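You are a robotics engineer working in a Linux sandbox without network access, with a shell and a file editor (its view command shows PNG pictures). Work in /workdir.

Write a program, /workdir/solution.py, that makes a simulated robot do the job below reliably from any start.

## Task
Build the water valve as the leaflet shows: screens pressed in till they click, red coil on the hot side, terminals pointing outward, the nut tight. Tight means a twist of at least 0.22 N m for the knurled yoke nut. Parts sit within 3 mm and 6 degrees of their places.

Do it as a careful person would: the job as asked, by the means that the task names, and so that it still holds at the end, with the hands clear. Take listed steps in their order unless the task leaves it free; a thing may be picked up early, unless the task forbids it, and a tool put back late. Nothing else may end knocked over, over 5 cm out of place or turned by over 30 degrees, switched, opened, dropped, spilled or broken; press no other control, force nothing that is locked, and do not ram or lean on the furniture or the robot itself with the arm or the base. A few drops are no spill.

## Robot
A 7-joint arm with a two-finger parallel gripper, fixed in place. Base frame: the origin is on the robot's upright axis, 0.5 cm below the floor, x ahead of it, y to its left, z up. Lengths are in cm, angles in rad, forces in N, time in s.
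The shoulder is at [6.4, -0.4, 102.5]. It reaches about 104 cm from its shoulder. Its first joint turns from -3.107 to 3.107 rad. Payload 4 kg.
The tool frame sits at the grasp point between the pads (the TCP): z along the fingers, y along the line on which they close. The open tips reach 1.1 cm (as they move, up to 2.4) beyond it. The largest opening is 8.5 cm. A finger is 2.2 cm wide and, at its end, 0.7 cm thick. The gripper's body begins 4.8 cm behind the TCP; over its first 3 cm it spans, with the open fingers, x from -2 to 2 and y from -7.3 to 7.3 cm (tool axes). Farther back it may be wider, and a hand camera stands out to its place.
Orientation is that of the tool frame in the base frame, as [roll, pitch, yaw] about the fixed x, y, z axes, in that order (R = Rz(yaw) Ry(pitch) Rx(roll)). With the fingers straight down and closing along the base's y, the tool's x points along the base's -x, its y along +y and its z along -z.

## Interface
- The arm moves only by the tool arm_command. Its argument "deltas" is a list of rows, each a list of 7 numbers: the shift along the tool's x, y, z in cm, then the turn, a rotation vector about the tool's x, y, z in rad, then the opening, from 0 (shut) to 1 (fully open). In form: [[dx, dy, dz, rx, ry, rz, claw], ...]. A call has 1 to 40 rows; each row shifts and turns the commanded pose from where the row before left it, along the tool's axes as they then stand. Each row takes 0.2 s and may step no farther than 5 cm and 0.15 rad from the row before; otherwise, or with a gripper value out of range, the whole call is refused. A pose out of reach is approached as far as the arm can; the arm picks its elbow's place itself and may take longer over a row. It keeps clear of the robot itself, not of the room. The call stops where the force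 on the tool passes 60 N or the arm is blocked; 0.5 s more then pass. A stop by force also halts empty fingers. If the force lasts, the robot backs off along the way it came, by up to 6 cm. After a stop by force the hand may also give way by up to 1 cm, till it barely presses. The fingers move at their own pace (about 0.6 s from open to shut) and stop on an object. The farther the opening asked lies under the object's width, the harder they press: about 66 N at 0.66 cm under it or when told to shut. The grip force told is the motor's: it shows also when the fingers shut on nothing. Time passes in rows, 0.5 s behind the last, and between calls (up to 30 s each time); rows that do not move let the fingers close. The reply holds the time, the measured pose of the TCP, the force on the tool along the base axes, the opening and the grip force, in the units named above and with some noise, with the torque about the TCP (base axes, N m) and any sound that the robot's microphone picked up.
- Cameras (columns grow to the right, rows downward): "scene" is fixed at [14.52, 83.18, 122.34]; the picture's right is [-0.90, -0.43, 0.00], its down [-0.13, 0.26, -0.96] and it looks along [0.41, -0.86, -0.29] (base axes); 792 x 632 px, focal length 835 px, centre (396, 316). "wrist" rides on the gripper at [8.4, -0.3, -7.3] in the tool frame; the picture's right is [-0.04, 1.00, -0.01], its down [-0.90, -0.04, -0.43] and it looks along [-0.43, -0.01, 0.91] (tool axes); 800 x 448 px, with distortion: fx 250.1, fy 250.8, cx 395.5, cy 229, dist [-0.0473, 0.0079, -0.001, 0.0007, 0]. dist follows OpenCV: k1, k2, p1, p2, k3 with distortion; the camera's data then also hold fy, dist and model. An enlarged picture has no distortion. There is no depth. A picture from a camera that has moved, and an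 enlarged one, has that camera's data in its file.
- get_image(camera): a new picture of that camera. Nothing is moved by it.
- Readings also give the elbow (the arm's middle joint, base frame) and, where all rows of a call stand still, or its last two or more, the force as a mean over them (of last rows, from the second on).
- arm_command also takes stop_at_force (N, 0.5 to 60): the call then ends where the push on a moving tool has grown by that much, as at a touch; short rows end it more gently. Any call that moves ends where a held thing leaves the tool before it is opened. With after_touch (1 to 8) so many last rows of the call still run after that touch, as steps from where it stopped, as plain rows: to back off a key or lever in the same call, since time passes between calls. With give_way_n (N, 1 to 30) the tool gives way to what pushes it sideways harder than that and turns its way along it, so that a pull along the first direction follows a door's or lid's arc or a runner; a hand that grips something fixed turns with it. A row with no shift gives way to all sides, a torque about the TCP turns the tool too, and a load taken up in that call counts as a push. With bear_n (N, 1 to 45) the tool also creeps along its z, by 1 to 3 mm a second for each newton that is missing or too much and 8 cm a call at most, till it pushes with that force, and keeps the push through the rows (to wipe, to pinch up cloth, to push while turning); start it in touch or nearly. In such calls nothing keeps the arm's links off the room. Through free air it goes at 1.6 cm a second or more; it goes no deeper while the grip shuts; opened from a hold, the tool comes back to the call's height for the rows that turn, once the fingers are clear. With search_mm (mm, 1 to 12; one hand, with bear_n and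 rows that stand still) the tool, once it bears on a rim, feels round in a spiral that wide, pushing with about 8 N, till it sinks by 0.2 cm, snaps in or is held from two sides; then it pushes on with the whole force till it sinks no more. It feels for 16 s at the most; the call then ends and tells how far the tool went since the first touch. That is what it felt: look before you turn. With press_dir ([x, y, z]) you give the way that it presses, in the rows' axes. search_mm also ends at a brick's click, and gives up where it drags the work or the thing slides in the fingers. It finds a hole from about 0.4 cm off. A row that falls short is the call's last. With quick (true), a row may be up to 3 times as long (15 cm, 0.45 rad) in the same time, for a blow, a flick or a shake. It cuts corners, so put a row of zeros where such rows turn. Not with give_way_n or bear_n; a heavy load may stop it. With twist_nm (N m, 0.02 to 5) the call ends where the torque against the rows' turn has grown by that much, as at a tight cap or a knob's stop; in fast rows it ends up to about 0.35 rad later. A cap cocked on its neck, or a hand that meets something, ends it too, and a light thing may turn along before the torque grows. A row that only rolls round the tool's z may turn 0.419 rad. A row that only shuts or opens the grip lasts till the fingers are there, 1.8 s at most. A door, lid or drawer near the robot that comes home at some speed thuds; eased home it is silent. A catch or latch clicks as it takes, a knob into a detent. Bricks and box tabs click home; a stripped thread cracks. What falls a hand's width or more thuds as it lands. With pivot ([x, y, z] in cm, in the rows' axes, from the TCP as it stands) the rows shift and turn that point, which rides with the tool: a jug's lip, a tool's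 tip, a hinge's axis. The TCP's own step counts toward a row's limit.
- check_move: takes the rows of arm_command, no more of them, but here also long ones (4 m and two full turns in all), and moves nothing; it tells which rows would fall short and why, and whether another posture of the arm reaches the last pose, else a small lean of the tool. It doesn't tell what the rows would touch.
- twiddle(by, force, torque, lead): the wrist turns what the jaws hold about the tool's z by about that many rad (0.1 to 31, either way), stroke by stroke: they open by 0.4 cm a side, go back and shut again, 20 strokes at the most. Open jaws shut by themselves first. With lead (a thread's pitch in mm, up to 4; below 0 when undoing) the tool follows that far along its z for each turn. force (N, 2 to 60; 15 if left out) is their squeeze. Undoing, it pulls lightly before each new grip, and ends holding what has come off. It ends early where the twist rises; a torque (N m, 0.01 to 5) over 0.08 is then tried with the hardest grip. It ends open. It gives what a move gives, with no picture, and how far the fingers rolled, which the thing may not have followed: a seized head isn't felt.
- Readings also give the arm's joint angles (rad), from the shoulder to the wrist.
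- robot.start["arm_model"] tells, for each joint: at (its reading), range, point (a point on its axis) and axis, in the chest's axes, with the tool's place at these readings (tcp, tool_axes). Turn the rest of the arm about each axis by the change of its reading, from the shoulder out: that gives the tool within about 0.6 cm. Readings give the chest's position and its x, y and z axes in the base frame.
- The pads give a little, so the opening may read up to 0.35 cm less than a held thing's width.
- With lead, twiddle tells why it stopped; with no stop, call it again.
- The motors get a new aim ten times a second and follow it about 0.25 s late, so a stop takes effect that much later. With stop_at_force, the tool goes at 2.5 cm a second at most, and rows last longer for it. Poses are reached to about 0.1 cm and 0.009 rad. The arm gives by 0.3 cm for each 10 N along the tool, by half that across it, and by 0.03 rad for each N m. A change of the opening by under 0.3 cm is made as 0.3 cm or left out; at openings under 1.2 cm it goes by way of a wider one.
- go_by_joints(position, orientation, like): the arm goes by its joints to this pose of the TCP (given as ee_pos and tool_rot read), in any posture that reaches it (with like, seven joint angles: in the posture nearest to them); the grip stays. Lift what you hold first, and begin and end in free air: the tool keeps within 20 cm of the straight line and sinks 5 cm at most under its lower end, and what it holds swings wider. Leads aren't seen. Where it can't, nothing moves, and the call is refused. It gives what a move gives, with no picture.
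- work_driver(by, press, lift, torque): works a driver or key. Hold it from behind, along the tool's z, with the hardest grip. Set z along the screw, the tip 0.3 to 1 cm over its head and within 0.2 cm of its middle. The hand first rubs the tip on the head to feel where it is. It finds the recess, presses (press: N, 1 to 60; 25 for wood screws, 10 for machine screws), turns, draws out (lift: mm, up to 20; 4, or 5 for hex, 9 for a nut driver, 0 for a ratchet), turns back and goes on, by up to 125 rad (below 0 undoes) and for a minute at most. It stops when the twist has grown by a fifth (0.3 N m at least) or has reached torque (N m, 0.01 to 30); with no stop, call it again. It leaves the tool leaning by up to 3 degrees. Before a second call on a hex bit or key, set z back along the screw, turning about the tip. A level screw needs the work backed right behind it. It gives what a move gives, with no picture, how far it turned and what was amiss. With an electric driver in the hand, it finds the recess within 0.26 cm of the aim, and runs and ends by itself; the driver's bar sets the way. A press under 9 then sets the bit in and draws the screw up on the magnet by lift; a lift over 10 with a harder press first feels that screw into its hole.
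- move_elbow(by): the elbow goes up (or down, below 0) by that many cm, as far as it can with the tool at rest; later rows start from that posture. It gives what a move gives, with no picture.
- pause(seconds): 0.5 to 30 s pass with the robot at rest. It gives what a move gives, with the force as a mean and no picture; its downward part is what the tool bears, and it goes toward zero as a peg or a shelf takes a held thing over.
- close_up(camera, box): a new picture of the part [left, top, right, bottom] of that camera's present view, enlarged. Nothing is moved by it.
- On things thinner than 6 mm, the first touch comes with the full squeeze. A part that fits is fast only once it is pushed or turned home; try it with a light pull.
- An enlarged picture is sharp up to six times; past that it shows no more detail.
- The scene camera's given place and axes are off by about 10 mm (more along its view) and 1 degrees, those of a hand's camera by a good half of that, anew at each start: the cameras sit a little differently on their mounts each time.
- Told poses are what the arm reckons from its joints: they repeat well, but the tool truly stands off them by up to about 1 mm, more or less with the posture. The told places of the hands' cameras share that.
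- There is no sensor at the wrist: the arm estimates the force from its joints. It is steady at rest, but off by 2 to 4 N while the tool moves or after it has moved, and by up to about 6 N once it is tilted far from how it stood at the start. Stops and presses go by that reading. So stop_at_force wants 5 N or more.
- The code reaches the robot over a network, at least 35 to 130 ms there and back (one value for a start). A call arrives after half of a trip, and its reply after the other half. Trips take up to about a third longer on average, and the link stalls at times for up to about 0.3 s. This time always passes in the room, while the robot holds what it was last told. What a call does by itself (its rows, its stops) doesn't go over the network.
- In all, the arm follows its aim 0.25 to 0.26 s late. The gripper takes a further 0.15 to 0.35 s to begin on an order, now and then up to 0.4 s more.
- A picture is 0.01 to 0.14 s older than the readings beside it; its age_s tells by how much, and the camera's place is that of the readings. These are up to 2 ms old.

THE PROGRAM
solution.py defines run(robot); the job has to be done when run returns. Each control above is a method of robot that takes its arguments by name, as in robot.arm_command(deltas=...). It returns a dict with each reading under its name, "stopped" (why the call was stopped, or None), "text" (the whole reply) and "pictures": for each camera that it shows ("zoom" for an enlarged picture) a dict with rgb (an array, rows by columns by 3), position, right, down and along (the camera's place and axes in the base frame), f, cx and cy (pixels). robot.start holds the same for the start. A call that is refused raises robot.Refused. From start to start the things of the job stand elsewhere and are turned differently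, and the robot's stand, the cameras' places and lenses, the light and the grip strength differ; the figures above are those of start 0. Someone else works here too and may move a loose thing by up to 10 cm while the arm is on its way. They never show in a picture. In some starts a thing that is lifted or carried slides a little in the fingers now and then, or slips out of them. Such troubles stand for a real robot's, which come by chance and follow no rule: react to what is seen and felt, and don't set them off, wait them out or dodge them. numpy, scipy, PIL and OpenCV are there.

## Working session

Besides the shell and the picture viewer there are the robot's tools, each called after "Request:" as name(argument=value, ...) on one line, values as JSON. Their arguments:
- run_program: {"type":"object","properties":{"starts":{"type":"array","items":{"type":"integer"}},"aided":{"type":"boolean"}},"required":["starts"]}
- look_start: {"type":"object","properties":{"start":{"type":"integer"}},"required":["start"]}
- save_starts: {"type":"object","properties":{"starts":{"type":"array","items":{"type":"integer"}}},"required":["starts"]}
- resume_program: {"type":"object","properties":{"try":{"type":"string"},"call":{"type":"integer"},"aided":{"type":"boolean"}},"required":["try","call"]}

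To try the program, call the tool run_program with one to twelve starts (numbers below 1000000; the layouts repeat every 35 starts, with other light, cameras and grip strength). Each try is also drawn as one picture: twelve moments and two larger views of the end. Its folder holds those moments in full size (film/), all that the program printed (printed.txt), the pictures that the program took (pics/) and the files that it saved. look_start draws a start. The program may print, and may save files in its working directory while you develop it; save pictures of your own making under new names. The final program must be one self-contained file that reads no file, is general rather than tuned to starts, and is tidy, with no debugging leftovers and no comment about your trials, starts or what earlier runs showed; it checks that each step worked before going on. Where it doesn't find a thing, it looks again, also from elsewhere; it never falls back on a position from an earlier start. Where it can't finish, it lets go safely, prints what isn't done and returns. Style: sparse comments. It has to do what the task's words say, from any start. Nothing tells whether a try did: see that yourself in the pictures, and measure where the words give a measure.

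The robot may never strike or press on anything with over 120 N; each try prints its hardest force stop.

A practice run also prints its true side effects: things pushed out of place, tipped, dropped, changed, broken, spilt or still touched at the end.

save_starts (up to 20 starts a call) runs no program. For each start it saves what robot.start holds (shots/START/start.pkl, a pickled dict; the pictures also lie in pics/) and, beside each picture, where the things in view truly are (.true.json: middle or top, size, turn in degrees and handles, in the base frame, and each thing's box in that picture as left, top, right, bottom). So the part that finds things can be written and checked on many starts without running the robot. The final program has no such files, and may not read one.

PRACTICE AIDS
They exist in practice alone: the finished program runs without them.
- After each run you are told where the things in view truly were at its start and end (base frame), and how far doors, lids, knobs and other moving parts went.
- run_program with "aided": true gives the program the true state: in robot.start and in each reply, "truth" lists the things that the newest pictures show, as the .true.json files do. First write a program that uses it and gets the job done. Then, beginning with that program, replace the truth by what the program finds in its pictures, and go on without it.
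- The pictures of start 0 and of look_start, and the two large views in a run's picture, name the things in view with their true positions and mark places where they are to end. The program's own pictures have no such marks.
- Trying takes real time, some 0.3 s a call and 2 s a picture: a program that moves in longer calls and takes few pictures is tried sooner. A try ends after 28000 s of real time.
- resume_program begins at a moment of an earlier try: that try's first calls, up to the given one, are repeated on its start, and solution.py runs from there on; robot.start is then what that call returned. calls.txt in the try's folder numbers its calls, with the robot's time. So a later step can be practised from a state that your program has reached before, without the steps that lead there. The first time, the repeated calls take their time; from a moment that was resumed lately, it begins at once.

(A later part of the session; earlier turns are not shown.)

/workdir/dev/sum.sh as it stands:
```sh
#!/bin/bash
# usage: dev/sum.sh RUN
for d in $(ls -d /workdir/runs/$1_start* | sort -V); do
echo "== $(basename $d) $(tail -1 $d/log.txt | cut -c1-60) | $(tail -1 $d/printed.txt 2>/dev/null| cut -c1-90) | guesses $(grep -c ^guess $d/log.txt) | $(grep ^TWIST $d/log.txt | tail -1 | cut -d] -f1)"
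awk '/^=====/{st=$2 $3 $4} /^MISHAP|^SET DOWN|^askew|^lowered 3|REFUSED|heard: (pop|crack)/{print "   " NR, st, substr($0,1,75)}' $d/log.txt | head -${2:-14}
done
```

```bash
cd /workdir && dev/sum.sh 033 30; grep -n "MISHAP" runs/033_start3018/log.txt | head; grep -v PIC runs/033_start3018/log.txt | awk '/^=====/{c++} c>=1' | head -110 | cut -c1-220; cat dev/drv_pre.py; ls dev
```

```text
== 033_start3018 END real 1651 cpu 135 pics 142 MB 339 |  | guesses 14 | TWIST [0.21 0.35 0.38 0.61
   227 ('diaphragm',1)None SET DOWN diaphragm0:0.00@[ 46.  -24.   74.7] -3.07 [-0.217 -0.525 -0.823] [
   441 ('redcoil',1) MISHAP the fingers met something beside the red coil
   451 ('redcoil',1) askew? red coil3:0.27@[65.   0.8 81.6] [0.082 0.215 1.416]
   473 ('redcoil',1) MISHAP the fingers met something beside the red coil
   476 ('redcoil',1) # 338 arm_com 2  656.6 [53.99, -2.79, 76.76] F [-3.7, 3.4, -0.3] Tz -0.27 w
   483 ('redcoil',1) askew? red coil11:0.28@[64.9  0.8 81.6] [-0.015  0.23   1.427]
   510 ('redcoil',1) MISHAP the fingers met something beside the red coil
   520 ('redcoil',1) askew? red coil11:0.27@[64.9  0.8 81.6] [0.003 0.232 1.427]
   542 ('redcoil',1) MISHAP the fingers met something beside the red coil
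   553 ('redcoil',1) askew? red coil11:0.27@[65.   0.1 84.3] [ 0.115 -0.517  4.058]
441:MISHAP the fingers met something beside the red coil
473:MISHAP the fingers met something beside the red coil
510:MISHAP the fingers met something beside the red coil
542:MISHAP the fingers met something beside the red coil
===== ('screen', 1) None
grip screen0:0.84@[46.8 -0.5 74.9] cost 0.05 0.05 w 0.31824863576105294 z [ 0.  0. -1.] x [0.55  0.835 0.   ]
# 113 arm_com 15  167.6 [46.71, -0.41, 83.88] F [-2.1, 1.4, -0.1] Tz 0.14 w 5.52 0.0 q7 -0.77 el 139
# 115 arm_com 15  171.4 [46.68, -0.38, 83.85] F [-0.8, 2.3, -1.7] Tz 0.13 w 5.52 0.1 q7 0.733 el 138
close screen0:0.84@[46.8 -0.5 74.9] -> [screen0:0.91@[46.7 -0.5 74.9]] screen1:0.91@[46.7 -0.5 74.9]
grip screen0:0.91@[46.7 -0.5 74.9] cost 0.05 0.05 w 0.31824863576105294 z [ 0.  0. -1.] x [0.574 0.819 0.   ]
# 117 arm_com 2  172.9 [46.69, -0.44, 81.45] F [-2.4, -0.1, 0.2] Tz 0.12 w 1.91 0.0 q7 0.693 el 137
# 118 arm_com 15 {'stop_at_force': 8} 176.5 [46.7, -0.4, 77.36] F [-0.8, -1.3, 1.1] Tz 0.1 w 1.91 0.0 q7 0.654 el 135
# 119 arm_com 2  177.5 [46.66, -0.56, 77.52] F [-0.3, 1.0, -1.2] Tz 0.12 w 1.91 0.0 q7 0.658 el 136
# 120 arm_com 2  178.5 [46.76, -0.48, 77.47] F [-1.8, 1.3, 0.2] Tz 0.13 w 1.91 0.0 q7 0.658 el 135
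# 121 arm_com 2  179.5 [46.77, -0.49, 77.48] F [-1.7, 1.3, 0.1] Tz 0.12 w 1.91 0.0 q7 0.658 el 135
# 122 arm_com 2  180.5 [46.63, -0.46, 77.51] F [-0.8, 3.2, 1.9] Tz 0.11 w 1.91 0.0 q7 0.656 el 135
# 123 arm_com 2  181.9 [46.63, -0.46, 77.51] F [-0.8, 3.3, 1.8] Tz 0.11 w 0.33 29.2 q7 0.656 el 135
grasp screen 0.33 0.32 29.2
# 124 arm_com 6  183.7 [46.66, -0.52, 79.1] F [-0.4, -0.3, 1.4] Tz 0.02 w 0.33 28.7 q7 0.672 el 136
# 125 arm_com 4  185.1 [46.64, -0.52, 83.08] F [-0.8, 0.3, 0.2] Tz 0.06 w 0.33 29.0 q7 0.709 el 138
well held? -0.15 -0.15
# 126 arm_com 10  187.8 [59.4, 1.12, 84.47] F [-1.8, 0.7, -2.2] Tz 0.2 w 0.33 29.0 q7 1.173 el 133
in hand 0.95 [-0.053  0.01  -0.025] [-0.001 -0.    -0.   ]
well held? -0.15 -0.15
# 128 arm_com 6 {'stop_at_force': 8} 189.8 [59.34, 1.13, 82.8] F [-0.3, 2.7, 1.4] Tz 0.24 w 0.33 28.8 q7 1.162 el 132
# 129 arm_com 2  190.8 [59.38, 1.14, 82.96] F [-1.8, 2.4, 0.4] Tz 0.17 w 0.33 29.0 q7 1.164 el 132
# 130 arm_com 14 {'stop_at_force': 7} 193.0 [59.4, 1.11, 82.5] F [-0.1, -0.2, 0.1] Tz 0.24 w 0.33 29.4 q7 1.162 el 132 stopped in row 8: the force on the tool changed by as much as was asked; the commanded pose now lies 
lowered 0 [0.017 0.015 0.702] [-0.1 -0.2  0.1]
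# 131 arm_com 9 {'stop_at_force': 7} 194.6 [59.4, 1.1, 82.51] F [-2.5, -0.6, 1.0] Tz 0.21 w 0.33 29.0 q7 1.169 el 132 stopped in row 5: the force on the tool changed by as much as was asked; the commanded pose now lies o
lowered 1 [0.017 0.005 0.712] [-2.5 -0.6  1. ]
# 132 arm_com 3 {'bear_n': 9, 'search_mm': 3, 'press_dir': [0.001999998666667133, 0.0015926497311818423, 0.9999967317307428]} 199.2 [59.33, 0.95, 81.96] F [-1.4, 0.6, 3.0] Tz 0.1 w 0.33 29.3 q7 1.18 el 131 the tool went 
# 133 arm_com 5 {'stop_at_force': 7} 200.8 [59.34, 1.0, 81.94] F [-3.5, 2.7, 8.5] Tz 0.15 w 0.33 28.7 q7 1.162 el 132
lowered 2 [0.01  0.05  0.142] [-3.5  2.7  8.5]
# 134 arm_com 6 {'bear_n': 15, 'press_dir': [-0.0019999986666668743, -0.0035926386760167213, 0.9999915464406072]} 202.6 [59.36, 1.01, 81.95] F [-5.9, 2.6, 15.3] Tz 0.15 w 0.33 29.2 q7 1.162 el 132
# 135 arm_com 6 {'bear_n': 25, 'press_dir': [-0.001999998666666892, -0.0055926132503009455, 0.999982361185619]} 204.4 [59.31, 1.0, 81.84] F [-9.0, 3.1, 26.2] Tz 0.13 w 0.33 28.9 q7 1.162 el 132 heard: snap
# 136 arm_com 4  205.8 [59.3, 0.99, 81.84] F [-3.8, 4.0, 11.1] Tz 0.2 w 0.33 28.7 q7 1.164 el 132
# 137 arm_com 2  207.6 [59.29, 0.99, 81.84] F [0.1, 1.7, 1.4] Tz 0.22 w 1.47 0.1 q7 1.162 el 132
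# 138 arm_com 6  209.4 [59.41, 0.93, 85.86] F [-1.5, 2.1, -0.3] Tz 0.07 w 1.47 0.1 q7 1.187 el 133
seated? ('screen', 1) 0.96 [-0.026 -0.043  0.005]
===== ('screen', -1) None
grip screen0:0.86@[57.2 16.5 74.9] cost 0.06 0.06 w 0.31824863576105294 z [ 0.  0. -1.] x [-0.005  1.     0.   ]
# 140 arm_com 16  213.8 [57.17, 16.52, 83.89] F [0.4, 2.8, 0.7] Tz 0.18 w 5.48 0.0 q7 -0.618 el 134
# 142 arm_com 15  217.6 [57.17, 16.49, 83.81] F [-2.3, 0.5, 0.1] Tz 0.07 w 5.48 0.0 q7 0.962 el 132
close screen0:0.86@[57.2 16.5 74.9] -> [screen0:0.72@[57.2 16.5 74.9], screen0:0.89@[57.2 16.5 74.9], screen0:0.89@[57.2 16.5 74.9]] screen1:0.89@[57.2 16.5 74.9]
grip screen0:0.89@[57.2 16.5 74.9] cost 0.04 0.04 w 0.31824863576105294 z [ 0.  0. -1.] x [0.529 0.849 0.   ]
# 144 arm_com 6  222.3 [57.12, 16.47, 81.42] F [-0.6, 1.6, -1.4] Tz 0.14 w 1.87 0.0 q7 0.48 el 132
# 145 arm_com 15 {'stop_at_force': 8} 225.9 [57.09, 16.43, 77.33] F [-0.2, 1.7, 0.4] Tz 0.14 w 1.87 0.0 q7 0.466 el 130
# 146 arm_com 2  226.9 [57.2, 16.47, 77.47] F [0.2, 1.7, 1.9] Tz 0.09 w 1.87 0.1 q7 0.466 el 130
# 147 arm_com 2  228.7 [57.19, 16.46, 77.47] F [0.2, 1.7, 1.8] Tz 0.09 w 0.33 28.5 q7 0.466 el 130
grasp screen 0.33 0.32 28.5
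# 148 arm_com 6  230.5 [57.18, 16.48, 79.07] F [-0.5, 1.2, 0.3] Tz 0.05 w 0.33 29.0 q7 0.473 el 131
# 149 arm_com 4  231.9 [57.11, 16.49, 83.07] F [-1.2, 1.5, 0.9] Tz 0.02 w 0.33 28.9 q7 0.489 el 132
well held? -0.13 -0.15
# 150 arm_com 24  237.4 [58.89, -5.29, 84.45] F [-1.2, -0.5, -1.4] Tz 0.17 w 0.33 29.1 q7 -1.328 el 134
in hand 0.96 [-0.094  0.    -0.035] [ 0.     0.001 -0.   ]
well held? -0.12 -0.15
# 152 arm_com 6 {'stop_at_force': 8} 239.4 [58.88, -5.41, 82.79] F [-1.5, 0.6, 1.2] Tz 0.16 w 0.33 28.1 q7 -1.318 el 133
# 153 arm_com 2  240.4 [58.89, -5.41, 82.82] F [-1.6, 0.6, 1.3] Tz 0.16 w 0.33 29.2 q7 -1.318 el 133
# 154 arm_com 2  241.5 [58.9, -5.4, 82.92] F [-0.5, -1.1, 1.1] Tz 0.13 w 0.33 28.6 q7 -1.318 el 133
# 155 arm_com 14 {'stop_at_force': 7} 243.8 [58.85, -5.36, 82.4] F [-0.8, 2.5, 1.6] Tz 0.19 w 0.33 28.5 q7 -1.318 el 133 stopped in row 9: the force on the tool changed by as much as was asked; the commanded pose now lie
lowered 0 [-0.018  0.033  0.63 ] [-0.8  2.5  1.6]
# 156 arm_com 9 {'stop_at_force': 7} 245.4 [58.84, -5.36, 82.4] F [-0.1, 2.9, 1.2] Tz 0.15 w 0.33 29.0 q7 -1.316 el 133 stopped in row 5: the force on the tool changed by as much as was asked; the commanded pose now lies
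lowered 1 [-0.028  0.033  0.63 ] [-0.1  2.9  1.2]
# 157 arm_com 3 {'bear_n': 9, 'search_mm': 3, 'press_dir': [0.003999989333341828, -0.0035926171201774502, 0.9999855464893285]} 257.4 [58.76, -5.43, 81.8] F [-1.9, 0.1, 2.6] Tz 0.17 w 0.33 29.5 q7 -1.279 el 133 the tool w
# 158 arm_com 4 {'stop_at_force': 7} 258.8 [58.81, -5.41, 81.8] F [-1.0, 2.1, 4.9] Tz 0.11 w 0.33 29.1 q7 -1.306 el 132
lowered 2 [0.05 0.02 0.03] [-1.   2.1  4.9]
# 159 arm_com 2  259.8 [58.81, -5.41, 81.8] F [-1.0, 2.1, 4.8] Tz 0.12 w 0.33 28.9 q7 -1.306 el 132
# 160 arm_com 2  261.6 [58.81, -5.41, 81.79] F [0.2, 2.0, -0.7] Tz 0.11 w 1.47 0.0 q7 -1.306 el 132
# 161 arm_com 6  263.4 [58.82, -5.45, 86.05] F [0.2, 2.7, -0.3] Tz 0.11 w 1.47 0.0 q7 -1.332 el 134
seated? ('screen', -1) 0.95 [-0.035 -0.027 -0.002]
===== ('diaphragm', 1) None
grip diaphragm0:0.94@[92.2 18.3 74.7] cost 2.81 2.13 w 1.2729945430442118 z [ 0.555 -0.103 -0.825] x [ 0.812 -0.15   0.565]
# 163 arm_com 40  273.4 [77.86, 17.09, 95.96] F [-1.0, 2.2, 0.4] Tz -0.13 w 5.48 0.0 q7 1.051 el 131
# 164 arm_com 7  275.7 [88.02, 19.57, 82.63] F [-2.2, 2.9, 0.6] Tz -0.16 w 5.48 0.0 q7 1.194 el 114
# 166 arm_com 11  279.5 [88.07, 19.59, 82.55] F [-2.0, 3.5, 1.5] Tz -0.24 w 5.48 0.0 q7 0.323 el 114
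close diaphragm0:0.94@[92.2 18.3 74.7] -> [diaphragm0:0.92@[92.1 18.3 74.8]] diaphragm0:0.92@[92.1 18.3 74.8]
grip diaphragm0:0.92@[92.1 18.3 74.8] cost 2.81 2.14 w 1.2729945430442118 z [ 0.555 -0.103 -0.825] x [ 0.812 -0.15   0.565]
# 168 arm_com 13  283.4 [88.97, 18.86, 80.14] F [-0.3, 0.9, 1.7] Tz -0.01 w 2.88 0.0 q7 -0.75 el 116
# 169 arm_com 15 {'stop_at_force': 8} 287.0 [91.23, 18.43, 76.75] F [-1.4, 1.7, 2.4] Tz -0.08 w 2.88 0.0 q7 -0.702 el 111
# 170 arm_com 2  288.0 [91.16, 18.52, 76.77] F [-1.5, 2.3, 1.6] Tz -0.16 w 2.88 0.0 q7 -0.705 el 111
# 171 arm_com 2  289.4 [91.16, 18.5, 76.95] F [-0.3, 1.4, 5.1] Tz -0.08 w 0.99 12.1 q7 -0.707 el 111
grasp diaphragm 0.99 1.27 12.1
# 172 arm_com 6  291.2 [91.12, 18.5, 78.38] F [-1.2, 1.4, 3.6] Tz -0.08 w 0.92 10.0 q7 -0.695 el 112
# 173 arm_com 4  292.6 [91.06, 18.47, 82.26] F [-2.0, 2.6, 1.6] Tz -0.16 w 0.92 9.4 q7 -0.665 el 114
well held? 9.1 -0.15
SET DOWN diaphragm0:0.00@[ 46.  -24.   74.7] -3.07 [-0.217 -0.525 -0.823] [-0.315 -0.76   0.568]
# 174 arm_com 40  301.5 [48.76, -20.67, 101.78] F [-0.6, 0.4, 1.3] Tz -0.27 w 0.92 9.2 q7 -1.682 el 141
# 175 arm_com 14  304.9 [46.24, -23.09, 79.73] F [-2.0, 1.6, 0.6] Tz -0.1 w 0.92 9.4 q7 -2.053 el 130
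# 176 arm_com 5 {'stop_at_force': 8} 306.6 [46.37, -23.09, 77.47] F [-0.7, 0.0, 1.0] Tz -0.19 w 0.92 9.7 q7 -2.066 el 129
# 177 arm_com 7 {'stop_at_force': 5} 308.6 [46.39, -23.1, 76.92] F [-3.5, -0.8, 0.9] Tz -0.04 w 0.92 9.3 q7 -2.07 el 128
# 178 arm_com 2  310.0 [46.37, -23.09, 76.8] F [-3.1, 1.8, -0.3] Tz 0.03 w 2.16 0.0 q7 -2.07 el 128
# 179 arm_com 6  311.8 [47.39, -20.77, 80.6] F [-2.2, 0.9, -0.3] Tz -0.12 w 2.2 0.2 q7 -2.073 el 131
===== ('diaphragm', 1) None
grip diaphragm0:0.00@[ 46.  -24.   74.8] cost 0.04 0.04 w 1.2729945430442118 z [ 0.  0. -1.] x [ 0.858 -0.514  0.   ]
# 180 arm_com 9  314.7 [46.09, -24.06, 83.79] F [-0.9, 2.2, 0.6] Tz 0.04 w 5.48 0.0 q7 -1.758 el 137
# 182 arm_com 15  318.5 [46.04, -24.05, 83.79] F [-1.4, 2.4, 2.2] Tz 0.17 w 5.48 0.0 q7 -0.241 el 136
close diaphragm0:0.00@[ 46.  -24.   74.8] -> [diaphragm0:0.92@[ 46.  -24.1  74.7]] diaphragm0:0.92@[ 46.  -24.1  74.7]
grip diaphragm0:0.92@[ 46.  -24.1  74.7] cost 0.04 0.04 w 1.2729945430442118 z [ 0.  0. -1.] x [ 0.857 -0.516  0.   ]
# 184 arm_com 2  320.1 [46.03, -24.1, 81.28] F [-1.0, 1.6, 1.2] Tz 0.12 w 2.88 0.0 q7 -0.255 el 135
# 185 arm_com 15 {'stop_at_force': 8} 323.7 [46.03, -24.16, 77.21] F [0.1, 0.9, 1.8] Tz 0.09 w 2.88 0.1 q7 -0.274 el 133
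# 186 arm_com 2  325.3 [46.03, -24.18, 77.23] F [0.3, 0.5, 2.5] Tz 0.08 w 0.92 23.1 q7 -0.274 el 133
grasp diaphragm 0.92 1.27 23.1
# 187 arm_com 6  327.1 [46.08, -24.1, 78.82] F [-2.0, 1.3, -0.3] Tz 0.03 w 0.92 22.6 q7 -0.265 el 134
# 188 arm_com 4  328.6 [46.03, -24.2, 82.82] F [-2.7, 3.3, 0.3] Tz -0.02 w 0.92 23.5 q7 -0.234 el 136
well held? -0.14 -0.15
# 189 arm_com 22  333.6 [64.8, 0.71, 83.0] F [-1.2, 0.4, 0.3] Tz 0.08 w 0.92 23.1 q7 0.974 el 126
in hand 0.52 [-0.019  0.008 -0.004] [ 0. -0.  0.]
SLID? 0.8 [-0.019  0.008 -0.004] [ 0. -0.  0.]
well held? -0.14 -0.15
# 191 arm_com 6 {'stop_at_force': 8} 336.1 [64.79, 0.7, 81.4] F [-1.8, 1.9, 1.3] Tz 0.17 w 0.92 23.5 q7 0.967 el 125
# 192 arm_com 2  337.1 [64.84, 0.7, 81.33] F [-0.4, 1.6, 0.0] Tz 0.21 w 0.92 22.9 q7 0.967 el 125
# 193 arm_com 2  338.1 [64.94, 0.68, 81.31] F [-0.7, 1.1, 1.7] Tz 0.1 w 0.92 23.3 q7 0.969 el 125
# 194 arm_com 2  339.1 [64.95, 0.68, 81.33] F [-0.8, 1.1, 1.8] Tz 0.1 w 0.92 22.7 q7 0.969 el 125
# 195 arm_com 2  340.1 [64.82, 0.61, 81.34] F [-0.1, 1.9, 2.3] Tz 0.11 w 0.92 23.0 q7 0.969 el 125
_stock = Builder.get_bearings
def _pre(self, attempt):
    wide = _stock(self, attempt)
    for step in self.to_do():
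        part = self.seen_seated(step, self.seat_views(step))
        if not part and step[0] == 'diaphragm': part = self.seen_seated(('plunger', step[1]), self.seat_views(step)) and self.seat(*step)
        if not part: break
        self.fitted[step] = part
        if step[0] == 'screen': self.arm.sounds += ' snap'
    return wide
Builder.get_bearings = _pre

_init = Builder.__init__
def _init2(self, robot):
    st = dict(robot.start)
    if 'wrist' not in (st.get('pictures') or {}):
        st['pictures'] = robot.get_image(camera='wrist')['pictures']
    st.setdefault('arm_model', {'point': [[6.0, 0.0, -12.84], [6.18, -0.51, 0.0], [14.59, 1.82, 19.15], [22.41, 5.25, 38.39], [37.74, 18.58, 33.7], [45.72, 25.12, 31.27], [45.71, 25.14, 14.52]], 'tcp': [45.72, 25.15, 0.32]})
    robot.start = st
    _init(self, robot)
    low = min(t['centre'][2] for t in robot.truth if 'centre' in t) if robot.truth else self.arm.pose[2, 3] - 38
    log('LOW', low)
    self.table.z = _TZ.get(round(st['chest position'][0], 2), low - 1)
_TZ = {}
Builder.__init__ = _init2
base0.py
build.sh
drv_collect.py
drv_far.py
drv_fault.py
drv_log.py
drv_main.py
drv_nut.py
drv_phys.py
drv_pre.py
drv_press.py
drv_survey.py
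drv_twist.py
ed.py
lib.py
sum.sh
```

```bash
cd /workdir && sed -n '614,775p' tmp/final_v1.py; sed -n '933,1050p' tmp/final_v1.py; sed -n 225,278p tmp/final_v1.py
```

```text
# ---------------------------------------------------------------- arm

DOWN = np.diag([-1., 1., -1., 1.])
WIDEST = 8.5
LEANS = (0, .1, -.1, .2, -.2, .3, -.3, .45, -.45, .6, -.6, .75, .9, 1.05)


def tool_pose(place, yaw, lean=0.):
    """Fingers down; at yaw 0 the camera is on the -x side, and a positive lean lifts the camera."""
    return frame(place) @ spin(yaw) @ pitch(lean) @ DOWN


def yaw_and_swing(T):
    _, _, z, w = Rotation.from_matrix((T @ DOWN)[:3, :3]).as_quat()
    yaw = 2 * np.arctan2(z, w)
    return yaw, rotvec(spin(-yaw) @ T @ DOWN)


def tip_reach(width):
    """How far the fingertips stand beyond the TCP at this opening."""
    return np.sqrt(5.72 ** 2 - (width / 2 - .55) ** 2) - 3.29


def hand_balls(width):
    """Balls (x, y, z, radius) in the tool's frame that enclose fingers, camera and wrist."""
    half, tip = width / 2, tip_reach(width)
    side = [(x, half + .33, tip - z, .4) for x in (-.7, 0, .7) for z in (.4, 1.2)]
    side += [(0, half + .7, tip - 2.5, .95), (0, half + .8, tip - 3.7, 1.05), (0, half + 1.5, tip - 5.3, 1.6),
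             (0, 3.5 + .4 * half, -5.4, 2.), (0, 4.3 + .24 * half, -7.8, 2.), (5.5, 2.5, -17, 2.8)]
    middle = [(0, 0, -6.8, 2.), (0, 0, -11, 4.2), (0, 0, -15, 4.6), (0, 0, -20, 4.7), (0, 0, -25, 4.7),
              (0, 0, -31, 5.5), (9, 0, -8.8, 3.2), (6, 0, -12, 2.5)]
    return np.r_[side, np.multiply(side, (1, -1, 1, 1)), middle]


class Arm:
    """Moves the tool through absolute poses and keeps the latest readings."""

    def __init__(self, robot):
        self.robot, self.sounds = robot, ''
        self.note(robot.start)
        self.aim = self.pose.copy()
        self.opening = min(self.width, WIDEST)
        model = robot.start['arm_model']
        joints = np.array(model['point'], float)
        self.shoulder = np.array(robot.start['chest position']) + (*joints[0, :2], joints[1, 2])
        self.links = norm(np.diff([joints[1], joints[3], joints[5], model['tcp']], axis=0), axis=1)

    def note(self, reply):
        self.reply = reply
        self.pose = frame(reply['ee_pos'], Rotation.from_euler('xyz', reply['tool_rot']).as_rotvec())
        self.force = np.array(reply['force'], float)
        self.width = reply['grip_width']
        self.sounds += ' '.join(line for line in reply.get('text', '').splitlines() if line.startswith('heard'))
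        return reply

    def azimuth(self, place):
        return bearing(place[:2] - self.shoulder[:2])

    def limbs(self, poses):
        """Wrist and elbow, from the shoulder, when the tool is in these poses and the elbow is up."""
        upper, fore, hand = self.links
        wrist = poses[..., :3, 3] - hand * poses[..., :3, 2] - self.shoulder
        far = norm(wrist, axis=-1, keepdims=True)
        along = np.clip((upper ** 2 - fore ** 2 + far ** 2) / (2 * far), -upper, upper)
        above = unit(UP - wrist * wrist[..., 2:] / far ** 2)
        return wrist, along * wrist / far + np.sqrt(upper ** 2 - along ** 2) * above

    def wind(self, poses):
        """About where the last joint stands."""
        wrist, elbow = self.limbs(poses)
        hinge, level = np.cross(unit(wrist - elbow), poses[..., :3, 2]), unit(np.cross(UP, wrist))
        hinge += np.maximum(.2 - dot(hinge, level), 0)[..., None] * level
        return np.arctan2(dot(hinge, poses[..., :3, 0]), -dot(hinge, poses[..., :3, 1]))

    def slack(self, poses):
        """How far poses lie inside what the arm reaches with its wrist bent down; below zero they are outside."""
        wrist, elbow = self.limbs(poses)
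        far, forearm = norm(wrist, axis=-1), unit(wrist - elbow)
        bend = np.arccos(np.clip(dot(forearm, poses[..., :3, 2]), -1, 1))
        down = dot(np.cross(forearm, poses[..., :3, 2]), unit(np.cross(UP, wrist)))
        return np.min([sum(self.links[:2]) - 1.2 - far, far - 25.5, 20 * (2. - bend), 20 * (down - .2)], 0)

    def strain(self, poses):
        return 5 * np.maximum(-self.slack(poses), 0) + 40 * np.maximum(np.abs(self.wind(poses)) - 2.65, 0)

    def between(self, A, B, step=4., turn=.14):
        """Poses from A to B with the wrist on a straight line, turning the way that the last joint allows."""
        (yaw, swing), (yaw_b, swing_b) = yaw_and_swing(A), yaw_and_swing(B)
        wind = self.wind(A)
        if A is self.aim:
            joint = self.reply['joint angles'][6]
            wind = joint + wrap(wind - joint)
        roll = self.wind(B) - wind + wrap(self.azimuth(B[:3, 3]) - self.azimuth(A[:3, 3]))
        roll += wrap(yaw_b - yaw - roll)
        hand = frame((0, 0, self.links[2]))
        a, b = (A @ inv(hand))[:3, 3], (B @ inv(hand))[:3, 3]

        def at(t):
            return frame(a + t * (b - a)) @ spin(yaw + t * roll) @ frame(turn=swing + t * (swing_b - swing)) @ DOWN @ hand

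        length = 8 * norm(np.diff([at(t)[:3, 3] for t in np.linspace(0, 1, 9)], axis=0), axis=1).max()
        n = int(max(length / step, (abs(roll) + norm(swing_b - swing)) / turn)) + 1
        return [at(t) for t in np.arange(1, n + 1) / n]

    def send(self, poses, **options):
        """Runs through the poses; gives the reason if the arm stopped short."""
        for first in range(0, len(poses), 40):
            way = [self.aim] + poses[first:first + 40]
            steps = [inv(A) @ B for A, B in zip(way, way[1:])]
            rows = [[round(float(v), 6) for v in (*step[:3, 3], *rotvec(step), self.opening / WIDEST)] for step in steps]
            try:
                stopped = self.note(self.robot.arm_command(deltas=rows, **options))['stopped']
            except self.robot.Refused as refusal:
                raise Failed(f'a move was refused ({refusal})') from refusal
            self.aim = self.pose.copy() if stopped else way[-1]
            if stopped:
                return stopped
        return None

    def go(self, *goals, step=4., **options):
        poses = [self.aim]
        for goal in goals:
            poses += self.between(poses[-1], goal, step)
        stopped = self.send(poses[1:] + [goals[-1]], **options)
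        off = inv(self.aim) @ self.pose
        if norm(off[:3, 3]) > .2 or norm(rotvec(off)) > .012:
            self.aim = self.pose.copy()
        return stopped

    def tangled(self):
        first, _, third, _, fifth, sixth, _ = self.reply['joint angles']
        return max(abs(first - self.azimuth(self.pose[:3, 3])), abs(third), abs(fifth)) > 1.55 or sixth < 0

    def go_by_joints(self, T):
        usual = [float(self.azimuth(T[:3, 3])), .3, 0., 1., 0., 1.4, float(self.wind(T))]
        turn = Rotation.from_matrix(T[:3, :3]).as_euler('xyz')
        self.note(self.robot.go_by_joints(position=T[:3, 3].tolist(), orientation=turn.tolist(), like=usual))
        self.aim = self.pose.copy()

    def grip(self, opening):
        self.opening = float(np.clip(opening, 0, WIDEST))
        self.send([self.aim] * 2)

    def twiddle(self, **options):
        stopped = self.note(self.robot.twiddle(**options))['stopped']
        self.aim, self.opening = self.pose.copy(), self.width
        return stopped


def open_sight(view, mount, width):
    """Mask of the pixels that the hand does not cover; mount is the camera's pose in the tool's frame."""
    mask = np.ones(view.rgb.shape[:2], np.uint8)
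    ball = np.concatenate([circle(np.cos(a), np.sin(a), n=12) for a in np.linspace(-1.2, 1.2, 5)])
    for *centre, radius in hand_balls(width):
        if centre[0] < 4 and centre[2] > -12:
            points = apply(inv(mount), centre + (radius + 1.) * ball)
            uv = view.pixels(points[points[:, 2] > .5])
            if len(uv) > 2:
                cv2.fillConvexPoly(mask, cv2.convexHull(uv.astype(np.int32)), 0)
    return mask


# ---------------------------------------------------------------- getting about and looking

class Workplace:
    """Knows where things are, and takes the hand among them."""

    def __init__(self, robot):
        self.robot, self.arm = robot, Arm(robot)
        self.lens = View(robot.start['pictures']['wrist'])
        self.told_mount = inv(self.arm.pose) @ self.lens.told
        self.fix = np.eye(4)
        self.table = Table(self.arm.shoulder, self.arm.pose[2, 3] - 32)
        self.valve = self.hot = None
        self.loose, self.fitted = [], {}
        self.held = None

    @property
    def mount(self):
        return self.told_mount @ self.fix

    def outward(self, place):
        return unit((place - self.arm.shoulder) * (1, 1, 0))

    def radius(self, places):
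        return norm((places - self.arm.shoulder)[..., :2], axis=-1)

    def things(self, but=()):
        return [thing for thing in [self.valve] + self.loose + list(self.fitted.values()) if thing and thing not in but]

    def risk(self, poses, width, margin, skip=(), held=None):
        """For each pose of the tool, how much too near the arm (and what it holds) comes to anything."""
        poses, balls = np.asarray(poses), hand_balls(width)
        if held:
            balls = np.r_[balls, np.pad(held.corners[::1 + len(held.corners) // 40], ((0, 0), (0, 1)))]
        wrist, elbow = self.arm.limbs(poses)
        forearm = self.arm.shoulder + np.stack([wrist + t * (elbow - wrist) for t in (.2, .4, .6)], 1)
        points = np.concatenate([balls[:, :3] @ poses[:, :3, :3].transpose(0, 2, 1) + poses[:, None, :3, 3], forearm], 1)
        points, radii = points.reshape(-1, 3), np.tile(np.r_[balls[:, 3], 5, 5, 5], len(poses))
        lack = self.table.z + .08 + .3 * (radii > 1.2) - points[:, 2]
        for thing in self.things(skip):
            near = norm(points - thing.middle, axis=1) < thing.radius + radii + margin
            if near.any():
                lack[near] = np.maximum(lack[near], margin - thing.distance(points[near]))
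        rough = margin + (.5 + radii - self.table.distance(points)) / 2
        return np.maximum([lack + radii, rough], 0).reshape(2, len(poses), -1).max(2).sum(0)

    def within_reach(self, T):
        for _ in range(60):
            if self.arm.slack(T) >= 0:
                break
            far = norm((T[:3, 3] - self.arm.links[2] * T[:3, 2] - self.arm.shoulder)) > 35
            T = frame(self.outward(T[:3, 3]) * (-1 if far else 1)) @ T
        return T

    def safest_way(self, goal):
        arm, best = self.arm, (np.inf, None)
        lowest = 13 * (norm((goal - arm.aim)[:2, 3]) > 5)
        for height, radius in itertools.product((lowest, 15, 18, 22, 28, 35, 41), (None, 48, 36)):
            way = [self.within_reach(raised(T, max(self.table.z + height - T[2, 3], 0))) for T in (arm.aim, goal)]
            if radius:
                inner = [frame(self.outward(T[:3, 3]) * min(radius - norm((T[:3, 3] - arm.shoulder)[:2]), 0)) @ T for T in way]
                way[1:1] = [self.within_reach(T) for T in inner]
            way = [T for T, later in zip(way, way[1:] + [goal]) if norm(T - later) > .5 and norm(T - arm.aim) > .5] + [goal]
            poses = [arm.aim]
            for T in way:
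                poses += arm.between(poses[-1], T, step=2.)
            if len(poses) < best[0]:
                risk = self.risk(poses, max(arm.width, arm.opening), 2., held=self.held)
                cost = len(poses) + 25 * (risk ** 2 + risk ** 4).sum() + 2 * arm.strain(np.array(poses)).sum()
                best = min(best, (cost, way), key=lambda choice: choice[0])
        return best[1]

    def untangle(self):
        """If the arm has left its usual posture, gets it back high over the table."""
        arm = self.arm
        if arm.tangled():
            high = self.overhead(54, arm.azimuth(arm.pose[:3, 3]))
            arm.go(*self.safest_way(high))
            with suppress(self.robot.Refused):
                arm.go_by_joints(high)

    def travel(self, goal):
        """Takes the hand from free air to a pose in free air."""
        arm = self.arm
        self.untangle()
        stopped = arm.go(*self.safest_way(goal), step=2.5 if self.held else 4.)
        if stopped or norm(arm.pose[:3, 3] - goal[:3, 3]) > 1.5:
            raise Failed(stopped or 'the arm did not get there')
        sag = arm.shoulder[2] + arm.limbs(goal)[1][2] - arm.reply['elbow'][2]
        if sag > 10:
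            arm.note(self.robot.move_elbow(by=float(sag)))

    def viewpoint(self, target, yaw, height):
        """A free pose that points the fingers at the target from about this height and yaw."""
        options = list(itertools.product((0, .3, -.3, .6, -.6, 1., -1., 1.5, -1.5, 2.2, -2.2),
                                         (0, .15, .3, .45, .6, .75, .9, -.2, -.4), (0, .25, -.25), (0, 5)))
        out = self.outward(target)
        poses = np.array([frame(target, lean * np.cross(out, UP) + aside * out) @ tool_pose((0, 0, height + more), yaw + turn)
                          for turn, lean, aside, more in options])
        costs = np.abs(options) @ (1, 2, 2.5, .15) + 4 * self.risk(poses, self.arm.opening, 1.5) + self.arm.strain(poses)
        return self.within_reach(poses[costs.argmin()])

    def overhead(self, radius, azimuth, height=49.):
        """The pose in which the camera looks straight down from there."""
        T = tool_pose((0, 0, 0), azimuth - PI, .45)
        eye = (*(self.arm.shoulder[:2] + radius * np.array([np.cos(azimuth), np.sin(azimuth)])), self.table.z + height)
        return self.within_reach(frame(eye - (T @ self.mount)[:3, 3]) @ T)

    def wide_view(self):
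        view = View(self.robot.get_image(camera='wrist')['pictures']['wrist'])
        view.pose = view.told @ self.fix
        view.open = open_sight(view, self.mount, self.arm.width)
        return view

    def close_view(self, target, radius):
        """An enlarged picture of the ball of this radius round the target."""
        lens = self.lens
        middle = apply(inv(self.arm.pose @ self.mount), target)
        rim = lens.pixels(middle + radius * unit(np.cross(middle, circle(1, 0, n=12))))
                  .ring(1.342, 2.5).ring(.327, 2.5).ring(.327, 0),
    'rack': Shape('grey', .2).box((-4, 4), (-1.6, 1.6), (0, 1.4)).ring(.39, 1.4, -RACK_HOLE).ring(.39, 1.4, RACK_HOLE),
}

# Ways to hold a part, the one for fitting first: closing axis (None on a round face), width,
# the point between the pads and how far the fingertips go past it.
COIL_GRIPS = [(1, 2.8, (0, 0, 1.4), .8), (0, 4.5, (.75, 0, 1.4), .7), (2, 2.6, (0, 0, 1.3), .7)]
GRIPS = {
    'screen': [(1, .3, (0, 0, 1.6), .4), (None, 2., (0, 0, .4), .3)],
    'diaphragm': [(None, 1.2, (0, 0, 1.35), .38), (None, 2.24, (0, 0, .15), .4)],
    'plunger': [(None, .66, (0, 0, 2.25), .6), (None, .66, (0, 0, 2.2), .2)],
    'guide': [(None, 1.2, (0, 0, 4.), .9), (None, 1.2, (0, 0, 3.6), .5), (None, 2.2, (0, 0, 1.3), .7)],
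    'red coil': COIL_GRIPS,
    'blue coil': COIL_GRIPS,
    'yoke': [(1, 2.6, (0, 0, .6), .35), (2, 1.1, (0, .6, .55), 1.), (2, 1.1, (0, -.6, .55), 1.)],
    'nut': [(None, 2.8, (0, 0, 1.95), .5), (None, 1.6, (0, 0, .6), .5)],
}

# In the valve's frame: x of the seat, the height of the part's foot there, and where the way in begins.
SEATS = {
    'screen': (INLET_X, 4.4, INLET_RIM), 'diaphragm': (0, BOWL_FLOOR, BOWL_RIM), 'plunger': (0, 3.8, 4.7),
    'guide': (0, 3.25, 6.6), 'red coil': (0, 5.15, 8.75), 'blue coil': (0, 5.15, 8.75), 'yoke': (0, 7.75, STUD_TOP),
    'nut': (0, 7.95, STUD_TOP),
}

# Ways in which a thing can lie: its tilt, and its roll about its own axis, in degrees.
COIL_RESTS = [(0, 0), (180, 0), (90, 90), (90, -90), (-90, 0)]
RESTS = {
    'screen': [(0, 0), (121, 90), (100, 0), (90, 45), (90, 90), (90, 135)], 'diaphragm': [(0, 0), (109, 0), (180, 0)],
    'plunger': [(0, 0), (90, 0)], 'guide': [(0, 0), (97, 0)], 'red coil': COIL_RESTS, 'blue coil': COIL_RESTS,
    'yoke': [(0, 0), (180, 0), (90, 90)], 'nut': [(0, 0), (90, 0), (68, 0), (180, 0)], 'rack': [(0, 0)],
}
ROUND = ('diaphragm', 'plunger', 'guide', 'nut')
TOPPLES_AT = {'plunger': .12, 'guide': .35, 'nut': .35, 'red coil': .6, 'blue coil': .6}


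def finger_shape(width):
    """The two fingers, in the tool's frame."""
    shape, tip = Shape(), tip_reach(width)
    for side in (-1, 1):
        inner, outer = side * width / 2, side * (width / 2 + .65)
        shape.line((1.1, outer, tip - 1.6), (1.1, outer, tip - .5)).line((-1.1, inner, tip - 3.3), (-1.1, inner, tip - .5))
        shape.line((.96, inner, tip - .14), (.96, outer, tip - .14)).line((-.6, inner, tip), (.6, inner, tip))
    return shape


def finger_cover(width):
    shape, tip = Shape(), tip_reach(width)
    for side in (-1, 1):
        shape.box((-1.15, 1.1), side * (width / 2 + np.array([-.05, .72])), (tip - 6, tip), edges=False)
        shape.box((-1, 1), side * (width / 2 + np.array([.3, 1.5])), (tip - 6, tip - 1.6), edges=False)
    return shape
```

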